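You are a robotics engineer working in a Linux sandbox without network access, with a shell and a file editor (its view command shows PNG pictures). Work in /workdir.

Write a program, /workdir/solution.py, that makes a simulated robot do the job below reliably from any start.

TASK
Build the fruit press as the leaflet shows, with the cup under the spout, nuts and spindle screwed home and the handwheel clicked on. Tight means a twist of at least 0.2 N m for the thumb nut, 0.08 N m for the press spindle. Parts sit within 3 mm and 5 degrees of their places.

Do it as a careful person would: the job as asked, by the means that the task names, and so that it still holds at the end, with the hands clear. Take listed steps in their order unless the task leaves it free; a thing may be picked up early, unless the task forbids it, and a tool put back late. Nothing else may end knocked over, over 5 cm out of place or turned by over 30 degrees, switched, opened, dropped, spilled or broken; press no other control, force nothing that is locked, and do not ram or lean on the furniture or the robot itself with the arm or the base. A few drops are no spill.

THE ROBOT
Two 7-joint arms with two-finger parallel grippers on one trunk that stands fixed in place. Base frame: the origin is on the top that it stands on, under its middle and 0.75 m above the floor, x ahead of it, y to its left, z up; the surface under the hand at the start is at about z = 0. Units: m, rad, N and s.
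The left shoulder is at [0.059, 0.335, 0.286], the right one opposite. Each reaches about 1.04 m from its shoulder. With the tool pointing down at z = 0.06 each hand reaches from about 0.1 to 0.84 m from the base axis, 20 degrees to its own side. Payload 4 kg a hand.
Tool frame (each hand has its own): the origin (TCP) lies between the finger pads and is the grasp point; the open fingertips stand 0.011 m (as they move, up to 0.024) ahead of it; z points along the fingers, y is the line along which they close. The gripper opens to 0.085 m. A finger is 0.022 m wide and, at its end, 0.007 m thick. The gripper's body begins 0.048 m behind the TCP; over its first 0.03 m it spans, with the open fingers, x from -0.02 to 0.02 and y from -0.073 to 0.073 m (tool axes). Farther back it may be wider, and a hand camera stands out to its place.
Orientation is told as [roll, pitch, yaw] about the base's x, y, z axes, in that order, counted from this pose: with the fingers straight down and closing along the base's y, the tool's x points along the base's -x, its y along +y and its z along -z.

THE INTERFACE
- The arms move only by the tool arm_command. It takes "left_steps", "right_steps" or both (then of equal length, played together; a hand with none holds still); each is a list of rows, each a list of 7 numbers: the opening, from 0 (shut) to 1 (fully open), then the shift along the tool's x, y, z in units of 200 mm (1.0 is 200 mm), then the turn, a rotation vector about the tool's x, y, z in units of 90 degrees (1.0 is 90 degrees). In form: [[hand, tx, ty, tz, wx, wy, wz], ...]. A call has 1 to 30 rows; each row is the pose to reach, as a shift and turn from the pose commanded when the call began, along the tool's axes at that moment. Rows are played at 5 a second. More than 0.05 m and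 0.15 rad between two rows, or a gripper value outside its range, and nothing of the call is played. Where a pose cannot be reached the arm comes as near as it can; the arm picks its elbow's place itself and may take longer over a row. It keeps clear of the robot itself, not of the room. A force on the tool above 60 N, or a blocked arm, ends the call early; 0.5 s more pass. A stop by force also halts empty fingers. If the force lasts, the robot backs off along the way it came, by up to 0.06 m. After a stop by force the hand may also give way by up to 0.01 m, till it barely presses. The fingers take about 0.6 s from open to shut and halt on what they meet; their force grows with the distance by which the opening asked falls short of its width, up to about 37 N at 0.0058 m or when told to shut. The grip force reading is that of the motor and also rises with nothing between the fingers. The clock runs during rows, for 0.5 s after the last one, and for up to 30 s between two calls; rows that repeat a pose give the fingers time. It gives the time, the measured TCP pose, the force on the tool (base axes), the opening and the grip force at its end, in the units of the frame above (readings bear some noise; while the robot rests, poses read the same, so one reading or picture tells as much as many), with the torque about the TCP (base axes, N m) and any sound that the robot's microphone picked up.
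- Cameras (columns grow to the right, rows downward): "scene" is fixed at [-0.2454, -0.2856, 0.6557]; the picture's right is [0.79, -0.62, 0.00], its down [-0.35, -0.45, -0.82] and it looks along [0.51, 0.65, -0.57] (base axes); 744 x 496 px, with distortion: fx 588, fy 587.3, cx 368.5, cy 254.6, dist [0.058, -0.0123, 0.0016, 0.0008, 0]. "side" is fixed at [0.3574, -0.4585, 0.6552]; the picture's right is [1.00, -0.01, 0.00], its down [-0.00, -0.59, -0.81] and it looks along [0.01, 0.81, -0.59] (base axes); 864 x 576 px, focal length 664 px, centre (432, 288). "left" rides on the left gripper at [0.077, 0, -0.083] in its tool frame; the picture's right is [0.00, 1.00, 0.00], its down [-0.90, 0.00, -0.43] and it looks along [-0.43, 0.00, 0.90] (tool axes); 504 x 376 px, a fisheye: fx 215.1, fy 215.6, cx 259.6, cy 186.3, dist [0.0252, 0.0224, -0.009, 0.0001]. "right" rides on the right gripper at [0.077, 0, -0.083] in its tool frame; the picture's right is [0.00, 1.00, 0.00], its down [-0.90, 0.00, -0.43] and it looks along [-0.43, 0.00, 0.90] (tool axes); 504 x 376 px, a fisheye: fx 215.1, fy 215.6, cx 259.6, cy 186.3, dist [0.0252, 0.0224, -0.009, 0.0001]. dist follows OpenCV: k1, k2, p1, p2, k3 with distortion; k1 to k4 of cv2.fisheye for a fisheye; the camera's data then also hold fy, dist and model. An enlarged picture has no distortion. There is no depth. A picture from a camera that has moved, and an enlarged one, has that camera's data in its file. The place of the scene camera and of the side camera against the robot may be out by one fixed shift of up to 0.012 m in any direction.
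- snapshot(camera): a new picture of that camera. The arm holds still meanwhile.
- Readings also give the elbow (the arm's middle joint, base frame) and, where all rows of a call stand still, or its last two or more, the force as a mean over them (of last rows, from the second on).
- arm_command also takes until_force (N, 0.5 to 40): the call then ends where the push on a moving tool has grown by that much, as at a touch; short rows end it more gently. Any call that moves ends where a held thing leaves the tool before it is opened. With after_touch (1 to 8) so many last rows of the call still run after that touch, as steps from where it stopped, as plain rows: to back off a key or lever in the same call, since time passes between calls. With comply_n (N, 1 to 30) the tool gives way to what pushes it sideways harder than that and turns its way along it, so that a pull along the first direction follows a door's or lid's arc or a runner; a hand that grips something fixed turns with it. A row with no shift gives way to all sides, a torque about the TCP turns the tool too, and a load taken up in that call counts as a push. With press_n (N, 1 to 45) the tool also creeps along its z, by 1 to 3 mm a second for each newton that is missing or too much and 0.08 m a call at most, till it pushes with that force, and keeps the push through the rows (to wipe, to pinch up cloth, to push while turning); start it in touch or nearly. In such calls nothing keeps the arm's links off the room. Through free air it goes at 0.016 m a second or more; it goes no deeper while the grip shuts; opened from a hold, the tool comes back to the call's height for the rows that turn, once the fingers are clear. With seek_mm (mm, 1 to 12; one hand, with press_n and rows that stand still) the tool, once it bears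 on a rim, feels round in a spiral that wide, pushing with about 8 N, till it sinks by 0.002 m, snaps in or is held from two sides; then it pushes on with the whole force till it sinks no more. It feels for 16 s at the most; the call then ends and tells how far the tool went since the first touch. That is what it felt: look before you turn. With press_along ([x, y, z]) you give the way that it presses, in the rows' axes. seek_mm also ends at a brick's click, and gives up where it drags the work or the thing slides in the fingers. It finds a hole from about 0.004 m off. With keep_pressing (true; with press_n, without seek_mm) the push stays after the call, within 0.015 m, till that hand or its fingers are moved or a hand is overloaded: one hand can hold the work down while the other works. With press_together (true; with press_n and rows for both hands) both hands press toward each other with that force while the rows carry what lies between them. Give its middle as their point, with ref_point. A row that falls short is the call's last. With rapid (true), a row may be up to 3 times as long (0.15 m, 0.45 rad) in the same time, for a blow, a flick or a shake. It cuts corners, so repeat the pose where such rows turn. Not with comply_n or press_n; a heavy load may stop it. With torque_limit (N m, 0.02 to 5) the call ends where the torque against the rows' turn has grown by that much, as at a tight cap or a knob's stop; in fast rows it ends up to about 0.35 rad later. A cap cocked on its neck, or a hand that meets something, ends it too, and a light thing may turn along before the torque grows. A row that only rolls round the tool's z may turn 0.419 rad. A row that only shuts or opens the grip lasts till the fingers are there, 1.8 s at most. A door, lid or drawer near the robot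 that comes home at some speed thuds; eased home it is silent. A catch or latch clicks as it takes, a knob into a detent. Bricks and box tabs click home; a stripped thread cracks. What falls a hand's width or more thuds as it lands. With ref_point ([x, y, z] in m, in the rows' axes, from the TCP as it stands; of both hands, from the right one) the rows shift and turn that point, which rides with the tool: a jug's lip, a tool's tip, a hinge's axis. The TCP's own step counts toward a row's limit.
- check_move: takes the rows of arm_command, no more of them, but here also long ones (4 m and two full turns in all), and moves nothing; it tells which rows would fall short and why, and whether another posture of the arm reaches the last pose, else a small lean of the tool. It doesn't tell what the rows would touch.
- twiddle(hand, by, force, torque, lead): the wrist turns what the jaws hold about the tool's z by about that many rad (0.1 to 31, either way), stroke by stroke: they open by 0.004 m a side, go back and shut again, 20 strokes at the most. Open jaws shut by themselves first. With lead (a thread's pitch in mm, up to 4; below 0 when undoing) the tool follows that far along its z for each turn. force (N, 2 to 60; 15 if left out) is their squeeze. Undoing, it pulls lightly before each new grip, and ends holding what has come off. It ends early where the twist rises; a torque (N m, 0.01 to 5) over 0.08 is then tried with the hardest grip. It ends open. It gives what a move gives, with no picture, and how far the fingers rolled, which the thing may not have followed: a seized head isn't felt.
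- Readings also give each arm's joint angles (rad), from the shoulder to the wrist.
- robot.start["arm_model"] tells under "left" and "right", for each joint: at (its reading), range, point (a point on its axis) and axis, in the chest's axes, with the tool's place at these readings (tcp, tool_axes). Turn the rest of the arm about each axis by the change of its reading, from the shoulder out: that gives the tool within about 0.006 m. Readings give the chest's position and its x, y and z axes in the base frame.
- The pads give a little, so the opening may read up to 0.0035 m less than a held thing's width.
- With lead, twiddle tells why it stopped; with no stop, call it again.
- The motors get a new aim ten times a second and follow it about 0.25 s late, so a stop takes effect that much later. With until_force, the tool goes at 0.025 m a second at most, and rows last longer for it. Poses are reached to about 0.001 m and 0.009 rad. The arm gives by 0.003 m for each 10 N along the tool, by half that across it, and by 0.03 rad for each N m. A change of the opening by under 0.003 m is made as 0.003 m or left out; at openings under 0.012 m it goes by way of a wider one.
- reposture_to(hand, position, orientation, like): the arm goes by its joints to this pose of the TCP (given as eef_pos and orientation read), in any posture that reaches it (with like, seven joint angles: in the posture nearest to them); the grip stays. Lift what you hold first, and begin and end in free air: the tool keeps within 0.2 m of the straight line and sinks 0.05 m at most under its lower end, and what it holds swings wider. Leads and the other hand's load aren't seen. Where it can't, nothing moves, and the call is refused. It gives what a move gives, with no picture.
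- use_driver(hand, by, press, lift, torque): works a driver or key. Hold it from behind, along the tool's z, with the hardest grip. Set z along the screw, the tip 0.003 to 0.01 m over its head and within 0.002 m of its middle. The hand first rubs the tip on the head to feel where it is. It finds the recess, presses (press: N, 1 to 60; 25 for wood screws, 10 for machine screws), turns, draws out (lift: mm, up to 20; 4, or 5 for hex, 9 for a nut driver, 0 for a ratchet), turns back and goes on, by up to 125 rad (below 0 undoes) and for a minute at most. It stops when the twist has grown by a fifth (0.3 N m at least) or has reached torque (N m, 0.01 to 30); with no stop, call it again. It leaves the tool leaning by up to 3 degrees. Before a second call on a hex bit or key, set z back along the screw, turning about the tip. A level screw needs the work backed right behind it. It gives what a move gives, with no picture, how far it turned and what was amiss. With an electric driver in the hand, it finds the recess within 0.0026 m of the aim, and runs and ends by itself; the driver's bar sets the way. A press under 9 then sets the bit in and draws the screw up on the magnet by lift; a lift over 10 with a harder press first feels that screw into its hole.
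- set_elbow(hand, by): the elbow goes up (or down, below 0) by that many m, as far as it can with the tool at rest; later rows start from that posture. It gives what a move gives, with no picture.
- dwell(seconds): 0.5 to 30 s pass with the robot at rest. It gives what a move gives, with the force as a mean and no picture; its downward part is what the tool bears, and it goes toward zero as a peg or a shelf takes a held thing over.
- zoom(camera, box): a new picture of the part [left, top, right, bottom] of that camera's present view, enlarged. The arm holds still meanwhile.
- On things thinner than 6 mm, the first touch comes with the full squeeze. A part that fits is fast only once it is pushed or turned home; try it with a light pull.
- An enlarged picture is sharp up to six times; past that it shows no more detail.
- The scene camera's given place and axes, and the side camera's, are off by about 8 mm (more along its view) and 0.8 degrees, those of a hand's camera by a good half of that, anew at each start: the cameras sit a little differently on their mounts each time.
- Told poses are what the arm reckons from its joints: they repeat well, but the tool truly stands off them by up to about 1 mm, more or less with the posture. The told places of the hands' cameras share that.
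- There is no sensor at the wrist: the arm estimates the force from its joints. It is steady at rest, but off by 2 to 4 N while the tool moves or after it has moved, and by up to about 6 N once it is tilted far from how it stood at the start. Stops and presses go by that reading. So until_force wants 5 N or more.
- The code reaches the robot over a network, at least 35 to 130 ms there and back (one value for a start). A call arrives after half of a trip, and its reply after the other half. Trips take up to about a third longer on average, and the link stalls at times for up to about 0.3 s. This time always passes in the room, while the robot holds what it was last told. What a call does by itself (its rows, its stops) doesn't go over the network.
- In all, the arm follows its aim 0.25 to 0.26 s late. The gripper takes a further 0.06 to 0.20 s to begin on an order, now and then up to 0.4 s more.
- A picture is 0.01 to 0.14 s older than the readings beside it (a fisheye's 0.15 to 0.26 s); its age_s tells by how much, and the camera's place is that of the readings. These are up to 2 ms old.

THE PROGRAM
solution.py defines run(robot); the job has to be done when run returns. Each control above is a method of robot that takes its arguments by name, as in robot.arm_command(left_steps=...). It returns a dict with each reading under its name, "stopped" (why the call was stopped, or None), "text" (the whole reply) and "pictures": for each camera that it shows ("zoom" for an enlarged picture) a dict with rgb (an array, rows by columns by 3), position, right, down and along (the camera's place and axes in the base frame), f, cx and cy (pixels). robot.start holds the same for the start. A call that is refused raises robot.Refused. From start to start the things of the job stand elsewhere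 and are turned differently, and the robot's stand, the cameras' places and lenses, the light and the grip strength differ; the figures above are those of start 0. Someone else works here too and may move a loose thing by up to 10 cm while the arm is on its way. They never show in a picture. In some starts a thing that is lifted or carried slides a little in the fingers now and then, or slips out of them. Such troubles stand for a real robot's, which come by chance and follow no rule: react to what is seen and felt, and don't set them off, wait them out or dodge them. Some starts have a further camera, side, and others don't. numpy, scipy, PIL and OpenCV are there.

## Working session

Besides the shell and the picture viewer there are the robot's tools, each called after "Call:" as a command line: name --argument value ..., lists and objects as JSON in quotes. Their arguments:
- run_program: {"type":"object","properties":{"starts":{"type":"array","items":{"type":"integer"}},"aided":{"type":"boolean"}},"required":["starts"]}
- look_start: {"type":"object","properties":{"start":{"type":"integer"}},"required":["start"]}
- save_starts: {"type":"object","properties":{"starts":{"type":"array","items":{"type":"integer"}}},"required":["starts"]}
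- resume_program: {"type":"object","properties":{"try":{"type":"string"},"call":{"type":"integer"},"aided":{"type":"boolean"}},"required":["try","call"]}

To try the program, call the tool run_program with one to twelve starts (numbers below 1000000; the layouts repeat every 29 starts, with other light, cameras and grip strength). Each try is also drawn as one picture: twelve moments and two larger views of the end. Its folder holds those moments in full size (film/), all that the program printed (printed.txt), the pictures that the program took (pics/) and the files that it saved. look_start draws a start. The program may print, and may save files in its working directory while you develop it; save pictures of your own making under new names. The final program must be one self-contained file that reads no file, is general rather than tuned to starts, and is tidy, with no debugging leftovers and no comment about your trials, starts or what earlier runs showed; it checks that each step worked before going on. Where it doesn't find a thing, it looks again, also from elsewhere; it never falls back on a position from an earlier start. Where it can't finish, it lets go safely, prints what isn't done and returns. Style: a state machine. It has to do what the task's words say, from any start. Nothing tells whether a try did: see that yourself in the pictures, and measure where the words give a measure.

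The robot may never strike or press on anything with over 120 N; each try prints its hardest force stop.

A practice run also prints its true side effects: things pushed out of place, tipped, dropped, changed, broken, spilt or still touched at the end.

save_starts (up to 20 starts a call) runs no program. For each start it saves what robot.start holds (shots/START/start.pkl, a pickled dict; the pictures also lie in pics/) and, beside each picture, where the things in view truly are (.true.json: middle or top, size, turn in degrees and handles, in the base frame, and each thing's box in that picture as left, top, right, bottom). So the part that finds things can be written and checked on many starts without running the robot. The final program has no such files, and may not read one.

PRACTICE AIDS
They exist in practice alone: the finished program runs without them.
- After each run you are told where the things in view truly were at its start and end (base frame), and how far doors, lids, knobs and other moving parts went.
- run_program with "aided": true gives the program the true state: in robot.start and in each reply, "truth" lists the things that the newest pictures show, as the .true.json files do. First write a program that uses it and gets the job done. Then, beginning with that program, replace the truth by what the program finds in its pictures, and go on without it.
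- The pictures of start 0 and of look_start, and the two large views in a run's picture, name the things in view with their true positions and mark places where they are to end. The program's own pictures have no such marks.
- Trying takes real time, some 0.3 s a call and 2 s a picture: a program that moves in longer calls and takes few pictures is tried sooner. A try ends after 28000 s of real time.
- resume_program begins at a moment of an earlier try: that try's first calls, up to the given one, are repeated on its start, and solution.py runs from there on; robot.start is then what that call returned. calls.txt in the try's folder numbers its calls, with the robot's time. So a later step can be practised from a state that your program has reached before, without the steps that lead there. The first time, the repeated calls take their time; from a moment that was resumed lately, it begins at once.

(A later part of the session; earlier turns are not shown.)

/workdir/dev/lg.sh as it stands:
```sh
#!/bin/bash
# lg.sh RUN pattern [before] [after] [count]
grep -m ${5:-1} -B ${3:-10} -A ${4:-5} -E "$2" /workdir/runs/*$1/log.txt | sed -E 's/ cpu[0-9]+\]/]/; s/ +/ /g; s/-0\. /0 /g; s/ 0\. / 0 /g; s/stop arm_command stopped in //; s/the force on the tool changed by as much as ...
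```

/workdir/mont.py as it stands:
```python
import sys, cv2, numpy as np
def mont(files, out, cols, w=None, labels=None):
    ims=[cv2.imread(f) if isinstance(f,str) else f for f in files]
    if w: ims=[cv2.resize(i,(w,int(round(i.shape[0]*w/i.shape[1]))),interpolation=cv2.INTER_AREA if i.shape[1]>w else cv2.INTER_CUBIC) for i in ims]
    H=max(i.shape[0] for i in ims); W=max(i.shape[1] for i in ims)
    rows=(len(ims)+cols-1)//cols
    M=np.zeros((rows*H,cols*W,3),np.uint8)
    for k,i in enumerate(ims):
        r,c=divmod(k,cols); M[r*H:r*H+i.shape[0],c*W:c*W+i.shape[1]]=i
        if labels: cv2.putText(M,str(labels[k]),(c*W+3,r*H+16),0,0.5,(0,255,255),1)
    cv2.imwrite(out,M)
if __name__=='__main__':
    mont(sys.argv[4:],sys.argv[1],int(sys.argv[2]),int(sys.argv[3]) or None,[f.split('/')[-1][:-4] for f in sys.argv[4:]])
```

View /workdir/tmp/m.png

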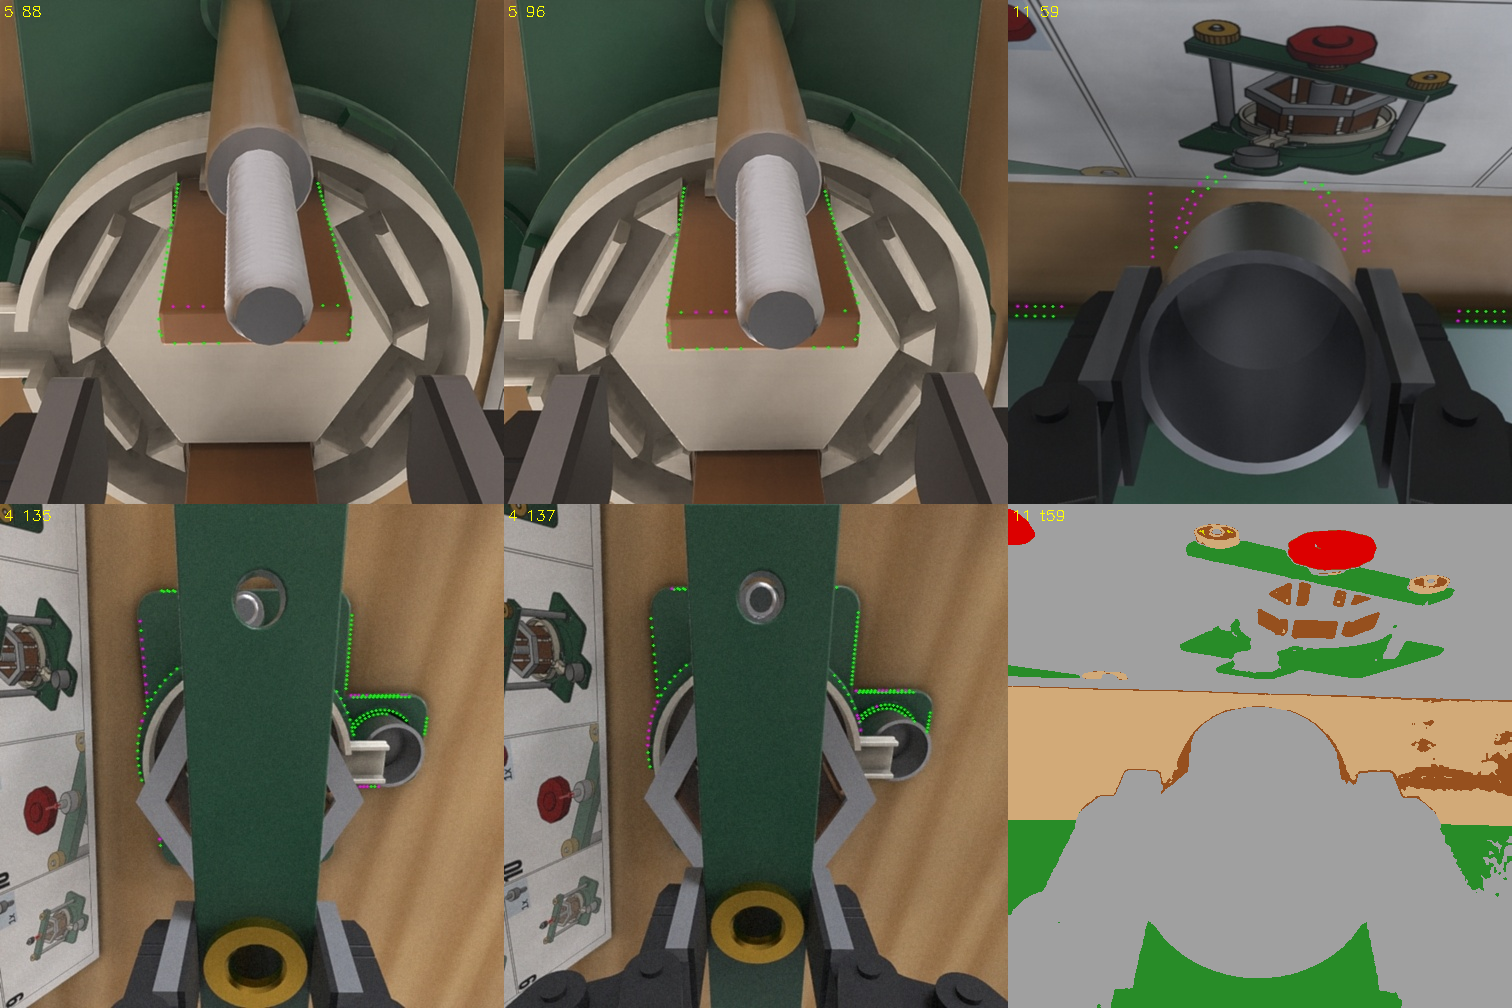

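```bash
cd /workdir; cat > dev/sum.sh <<'EOF'
#!/bin/bash
# sum.sh RUNPREFIX : anomalies per start
for d in /workdir/runs/$1*; do echo "== $(basename $d) $(grep END $d/log.txt | cut -c1-24)"; 
awk '/ plan /{k=$5" "($6~/^[0-9]$/?$6:""); n[k]++; if(n[k]>1||/RELAY/) printf "%s plan %s#%d%s; ",$1,k,n[k],(/RELAY/?" RELAY":"")}
/EXC|REFUSED|FAIL|SEEK|INJECT|Error/{s=$0; gsub(/ +/," ",s); sub(/ c[0-9]+ cpu[0-9]+\]/,"",s); sub(/ d \[.*/,"",s); printf "%s; ",substr(s,1,90)}
/ (measure|held|base) .* OK 0\.[56]/{printf "%s %s %s %s; ",$4,$5,$6,$8}' $d/log.txt | cut -c1-${2:-900}; echo; done
EOF
chmod +x dev/sum.sh; dev/sum.sh 028 600; grep -h "adopt True" runs/028*/log.txt | awk '{n=$6; m=$7; nx=$(NF-1); gsub(/[^0-9.]/,"",nx); if(m<0.75|| (m-nx<0.15 && n!="nut")) print n,m,$(NF-1),$NF}' | tr '\n' ';'
```

```text
== 028_start1 [1546 c811 cpu106] END 
[585 v113 measure hoop FAIL 0.01; [608 plan hoop #2; v136 base stand 0.63; [1008 plan thumb #2; 

== 028_start10 [1590 c834 cpu106] END 
[234 v57 measure pan FAIL 0.13; [263 plan pan #2; [1047 plan thumb #2; 

== 028_start11 [651 c416 cpu124] END 
[173 v59 base stand FAIL 0.35; [173 EXC Setback the stand is not where it was; [189 plan cup #2; [218 v66 base stand FAIL 0.30 (0.11 of 1); [218 EXC Setback the stand is not where it was; [234 plan cup #3; [253 v73 base stand FAIL 0.29; [253 EXC Setback the stand is not where it was; [270 plan cup #4; [298 v80 base stand FAIL 0.26 (0.11 of 1); [298 EXC Setback the stand is not where it was; [316 plan cup #5; [345 v87 base stand FAIL 0.33; [345 EXC Setback the stand is not where it was; [360 plan cup #6; [385 v94 base stand FAIL 0.31; [385 EXC Setback the stand is not where it was; [400 plan cu

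== 028_start4 [1697 c912 cpu115] END 
[776 SEEK ; [776 EXC Setback stopped in row 4 (left hand): it sank and bears again, or is held from tw; [793 plan yoke #2; v148 base stand 0.56; [1108 plan thumb #2; [1355 plan spindle #1 RELAY; v209 measure spindle 0.68; [1407 plan spindle #2; 

== 028_start5 [858 c633 cpu81] END 
v52 held cup 0.69; v54 base stand 0.66; [338 plan stave 1#2; [450 plan stave 2#2; [491 plan stave 2#3; [532 plan stave 2#4; [573 plan stave 2#5; [614 plan stave 2#6; [655 plan stave 2#7; [692 plan stave 2#8; [731 plan stave 2#9; [771 plan stave 2#10; [812 plan stave 2#11; 

== 028_start6 [1586 c837 cpu109] END 
[180 v49 measure cup FAIL 0.00; [202 plan cup #2; v137 base stand 0.56; [1035 plan thumb #2; 

== 028_start7 [1580 c848 cpu106] END 
[279 REFUSED reposture_to it found no way there; nothing moved [0.58, 0.66, 0.02, 1.48, -0; [703 v129 measure yoke FAIL 0.00; [722 plan yoke #2; [1033 plan thumb #2; 

== 028_start8 [1666 c842 cpu120] END 
[617 SEEK ; v145 base stand 0.62; [1113 plan thumb #2; 

stand 0.91 ['0.78', '0.73'];pan 0.94 ['0.90', '0.88'];rack 0.64 ['0.46', '0.46'];stand 0.85 ['0.80', '0.75'];pan 0.97 ['0.92', '0.91'];rack 0.59 ['0.43', '0.37'];pan 0.96 ['0.88', '0.87'];stand 0.74 ['0.72', '0.70'];pan 0.96 ['0.89', '0.88'];rack 0.71 ['0.43', '0.39'];stand 0.91 ['0.80', '0.68'];pan 0.96 ['0.88', '0.87'];rack 0.69 ['0.56', '0.48'];pan 0.97 ['0.93', '0.91'];rack 0.72 ['0.50', '0.43'];pan 0.97 ['0.90', '0.88'];stand 0.91 ['0.79', '0.66'];pan 0.96 ['0.91', '0.88'];rack 0.72 ['0.48', '0.47'];pan 0.97 ['0.92', '0.90'];
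```

```bash
cd /workdir; for d in runs/02[678]*; do grep -H -B4 "EXC Slipped" $d/log.txt | sed -E 's/runs.//; s/\/log.txt//; s/ cpu[0-9]+//; s/ +/ /g; s/ d \[[^]]*\]//' | cut -c1-170; done; grep -h "held" runs/02[78]*/log.txt | awk -F'[][]' '{split($4,a," "); m=sqrt(a[1]^2+a[2]^2+a[3]^2); r=sqrt(a[4]^2+a[5]^2+a[6]^2); if(m>3||r>4) print $3,m,r}' | head -20; cat runs/028*/log.txt | grep -c CARRY;  cat runs/02[67]*/log.txt | grep -c CARRY
```

```text
026_start0-[183 c99] v60 measure cup OK [0.72] -> [ 420.8 639.7 -0.2 -0. -0. -135.5]
026_start0-[192 c105] CARRY cup left
026_start0-[192 c106] v61 measure cup OK [0.66] -> [ 420.9 638.6 34.5 0.1 -0.2 -135.5]
026_start0-[194 c107] stop arm_command stopped in row 4 (left hand): the held thing left the tool; the commanded pose is now the heard None
026_start0:[194 c107] EXC Slipped the part slipped out of the fingers
027_start11-[1647 c1111] CARRY stave 4 left
027_start11-[1647 c1112] v303 measure stave OK [1.0] -> [418.5 705.1 38. -90.5 0.1 146.6]
027_start11-[1654 c1115] REFUSED reposture_to it found no way there; nothing moved [0.19, 0.54, 1.41, 2.03, 1.59, -0.29, -2.1] [-0.35, 0.67, 0.9, 1.97, 0.66, 0.21, -1.5]
027_start11-[1657 c1117] stop reposture_to stopped (left hand): the held thing left the tool; the commanded pose is now the measured heard thud
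027_start11:[1657 c1117] EXC Slipped the part slipped out of the fingers
   v52 held cup OK 0.69 (1.00 of 6) d  6.8884 0.2
   v121 held hoop OK 0.79 (1.00 of 6) d  6.01415 0.734847
   v113 held stave OK 0.72 (1.00 of 6) d  9.12031 7.51665
130
110
```

```bash
cd /workdir; for p in "v52 held cup OK 0.69" "v121 held hoop OK 0.79" "v113 held stave OK 0.72"; do grep -H -B6 -A2 "$p" runs/028*/log.txt | sed -E 's/runs.//; s/\/log.txt//; s/ cpu[0-9]+//; s/ +/ /g; s/ -> .*//' | cut -c1-130; done; dev/lg.sh 028_start8 SEEK 12 4; grep -il "left the tool" runs/0[012]*/printed.txt | tr '\n' ' '
```

```text
028_start5-[168 c83] GRIP cup right
028_start5-[177 c89] v49 measure cup OK 0.95 d [-0.2 -0.5 -0.2 -0. 0. 0. ]
028_start5-[188 c97] CARRY cup right
028_start5-[188 c98] v50 held cup OK 0.99 d [ 0.5 0. -0.7 0.1 -0.2 -0. ]
028_start5-[194 c100] SEAT cup right
028_start5-[194 c101] v51 base stand OK 0.76 (0.61 of 2) d [ 1.1 1. 0. 0. -0. -0.6]
028_start5:[194 c102] v52 held cup OK 0.69 (1.00 of 6) d [ 1.6 0. -6.7 -0. -0.2 -0. ]
028_start5-[194 c103] v53 held cup OK 1.00 d [-0.2 0. 0.3 0. 0. -0. ]
028_start5-[200 c107] v54 base stand OK 0.66 d [ 0.1 0.1 -0. 0. -0. -0. ]
028_start6-[624 c394] GRIP hoop right
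028_start6-[632 c400] v118 measure hoop OK 0.99 d [ 0.1 0.1 -0.3 -0. -0. -0.3]
028_start6-[643 c407] CARRY hoop right
028_start6-[643 c408] v119 held hoop OK 1.00 d [-0.1 0.3 -0.3 0. -0.1 -0. ]
028_start6-[649 c411] SEAT hoop right
028_start6-[649 c412] v120 base pan OK 0.97 d [-0.3 -0.6 -0.1 -0. -0. 0.1]
028_start6:[649 c413] v121 held hoop OK 0.79 (1.00 of 6) d [-0.1 0.4 -6. 0.1 -0.7 0.2]
028_start6-[649 c414] v122 held hoop OK 0.99 d [ 0. 0.1 0.2 0.4 -0.2 0. ]
028_start6-[657 c420] v123 base pan OK 0.96 d [-0. -0. -0.1 -0. 0. 0. ]
028_start8-[584 c355] stop arm_command stopped in row 7 (left hand): the force on the tool changed by as much as was asked; the c 
028_start8-[585 c357] v110 held stave OK 0.97 d [ 0.1 0.5 -0. 0.2 0.3 -0.3]
028_start8-[592 c363] v111 base pan OK 0.98 d [ 0.1 0.2 -0.1 0. -0. -0.1]
028_start8-[592 c364] v112 held stave OK 0.95 d [ 0. 0.4 -0.1 0.2 0.4 -0.2]
028_start8-[600 c370] stop arm_command stopped in row 7 (left hand): the force on the tool changed by as much as was asked; the c 
028_start8-[617 c371] SEEK 
028_start8:[619 c373] v113 held stave OK 0.72 (1.00 of 6) d [ 9.1 0.6 0.1 0.4 -7.5 -0.3]
028_start8-[619 c374] v114 held stave OK 1.00 d [ 0.2 0.1 -0.1 0.1 -0.1 -0.1]
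028_start8-[626 c380] v115 base pan OK 0.99 d [ 0.1 -0.1 -0. 0. -0. -0.2]
[566 c341] CARRY stave 5 left
[566 c342] v105 held stave OK 0.94 d [ 0.6 0.6 0.2 0.4 -0.1 -0.3] -> [286.3 -72.8 48. 0 1. 80.9]
[572 c344] SEAT stave 5 left
[572 c345] v106 base pan OK 0.99 d [-0.2 -0.7 -0.1 0 0. 1.1] -> [423.7 220.1 59.9 0 0. 178.4]
[572 c346] v107 held stave OK 0.97 d [ 0.5 0.4 0.1 0.3 0.1 -0.3] -> [388.9 201.5 116.2 0 0.1 117.1]
[575 c348] v108 base pan OK 0.98 d [-0.2 -0.2 -0.1 0 0. 0.2] -> [423.8 220.4 59.9 0 0. 178.5]
[575 c349] v109 held stave OK 0.98 d [ 0.1 0.4 0 0.2 0.4 -0.2] -> [389.3 201.3 85.9 0 0.4 118.6]
[584 c355] row 7 (left hand): TOUCH None
[585 c357] v110 held stave OK 0.97 d [ 0.1 0.5 0 0.2 0.3 -0.3] -> [388.2 202.2 91.2 0 -0.5 118.8]
[592 c363] v111 base pan OK 0.98 d [ 0.1 0.2 -0.1 0 0 -0.1] -> [423.8 220.2 59.9 0 0 178.5]
[592 c364] v112 held stave OK 0.95 d [ 0 0.4 -0.1 0.2 0.4 -0.2] -> [389.1 201.9 86.1 -0.1 0.1 118.9]
[600 c370] row 7 (left hand): TOUCH None
[617 c371] SEEK 
[619 c373] v113 held stave OK 0.72 (1.00 of 6) d [ 9.1 0.6 0.1 0.4 -7.5 -0.3] -> [382.3 216.5 86.9 0.3 -8.1 116.8]
[619 c374] v114 held stave OK 1.00 d [ 0.2 0.1 -0.1 0.1 -0.1 -0.1] -> [382.2 216.6 86.8 0.5 -8.3 116.7]
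[626 c380] v115 base pan OK 0.99 d [ 0.1 -0.1 0 0 0 -0.2] -> [423.6 220.3 60. 0 0 178.3]
[626 c381] v116 held stave OK 0.96 d [-0.3 -0.1 -0.1 0 0.2 0 ] -> [390. 200.9 85. -0.1 0.3 118.4]
runs/011_start5/printed.txt runs/012_start5/printed.txt 
```

```bash
cd /workdir; grep "plan stave 5" runs/028_start8/log.txt | cut -c1-200; dev/lg.sh 028_start8 "v116 held" 0 5; sed -n '355,356p;370,372p' runs/028_start8/calls.txt | cut -c1-400; cd dev; python3 rv.py 028_start8 108 109 112 113 115 117
```

```text
[540 c323 cpu75]   plan stave 5 left cost 0.9 w 8 lean 0 0  [285.6 -73.9  12.1   0.    0.   83.4] [388.3 201.4  63.9  -0.    0.  117.2]
[626 c381] v116 held stave OK 0.96 d [-0.3 -0.1 -0.1 0 0.2 0 ] -> [390. 200.9 85. -0.1 0.3 118.4]
[636 c387] CHECK stave 5 left
[640 c390] v117 measure stave OK 0.98 d [ 0.3 0.4 0.3 0 0.6 -0.4] -> [388.6 201.2 62.8 0 0.8 118. ]
[640 c390] CHOOSE stave 5 left
[640 c390] CHOOSE stave 5 left
[640 c390] plan stave 6 right cost 1.3 w 8 lean 0 0 [245.8 -69.3 12.2 0 0 -96.6] [ 390. 241. 64. 0 0 -121.7]
355 583.6 s arm_command
356 585.1 s arm_command
370 600.2 s arm_command
371 617.2 s arm_command
372 618.7 s arm_command
```

View /workdir/tmp/m.png

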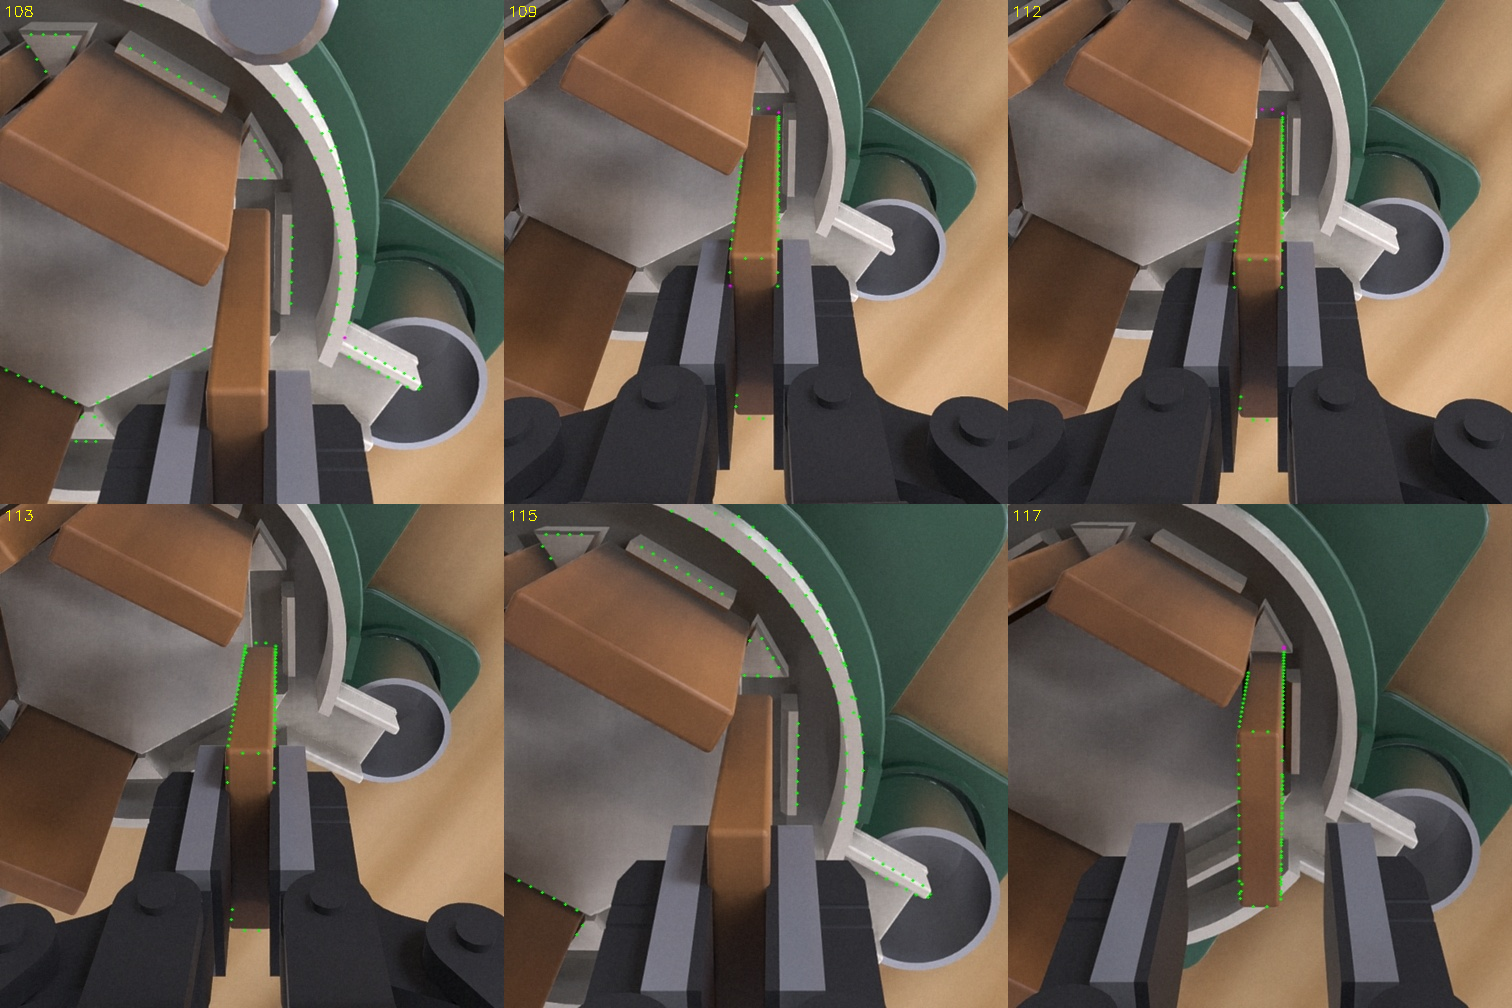

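```bash
cd /workdir; cp -r src tmp/src_028; grep -h "stop twiddle" runs/02[78]*/log.txt | sed -E 's/.*stop twiddle//' | sort | uniq -c; for s in 1 10 6 7; do grep -A4 -m1 "measure [a-z]* FAIL" runs/028_start$s/log.txt | grep -E "FAIL|adopt" | sed -E 's/ +/ /g; s/ d \[[^]]*\]//' | cut -c1-140; done
```

```text
     27  the twist at the wrist rose to the torque asked for heard None
[585 c385 cpu72] v113 measure hoop FAIL 0.01 -> [ 55.8 170.1 -0. 0. 0. -37.6]
[608 c393 cpu73] adopt True hoop 0.89 [115.5 157. 0.3 0. 0. 21.5] next ['0.32']
[234 c124 cpu52] v57 measure pan FAIL 0.13 -> [565.4 282.2 -0.2 -0. 0. 178.4]
[263 c133 cpu55] adopt True pan 0.96 [490. 315.4 -0.9 0. -0. 178. ] next ['0.88', '0.87']
[180 c90 cpu51] v49 measure cup FAIL 0.00 -> [ 138.5 193.9 -0. -0. -0. -105.1]
[202 c97 cpu54] adopt True cup 0.95 [106.4 134.6 -1.2 -0. -0. 0.1] next ['0.59', '0.23']
[703 c468 cpu74] v129 measure yoke FAIL 0.00 -> [168. 32.1 -0.3 -0. -0. 167.5]
[722 c476 cpu76] adopt True yoke 0.87 [171.5 -26.1 -1.7 -0. 0. 172.3] next ['0.37', '0.28']
```

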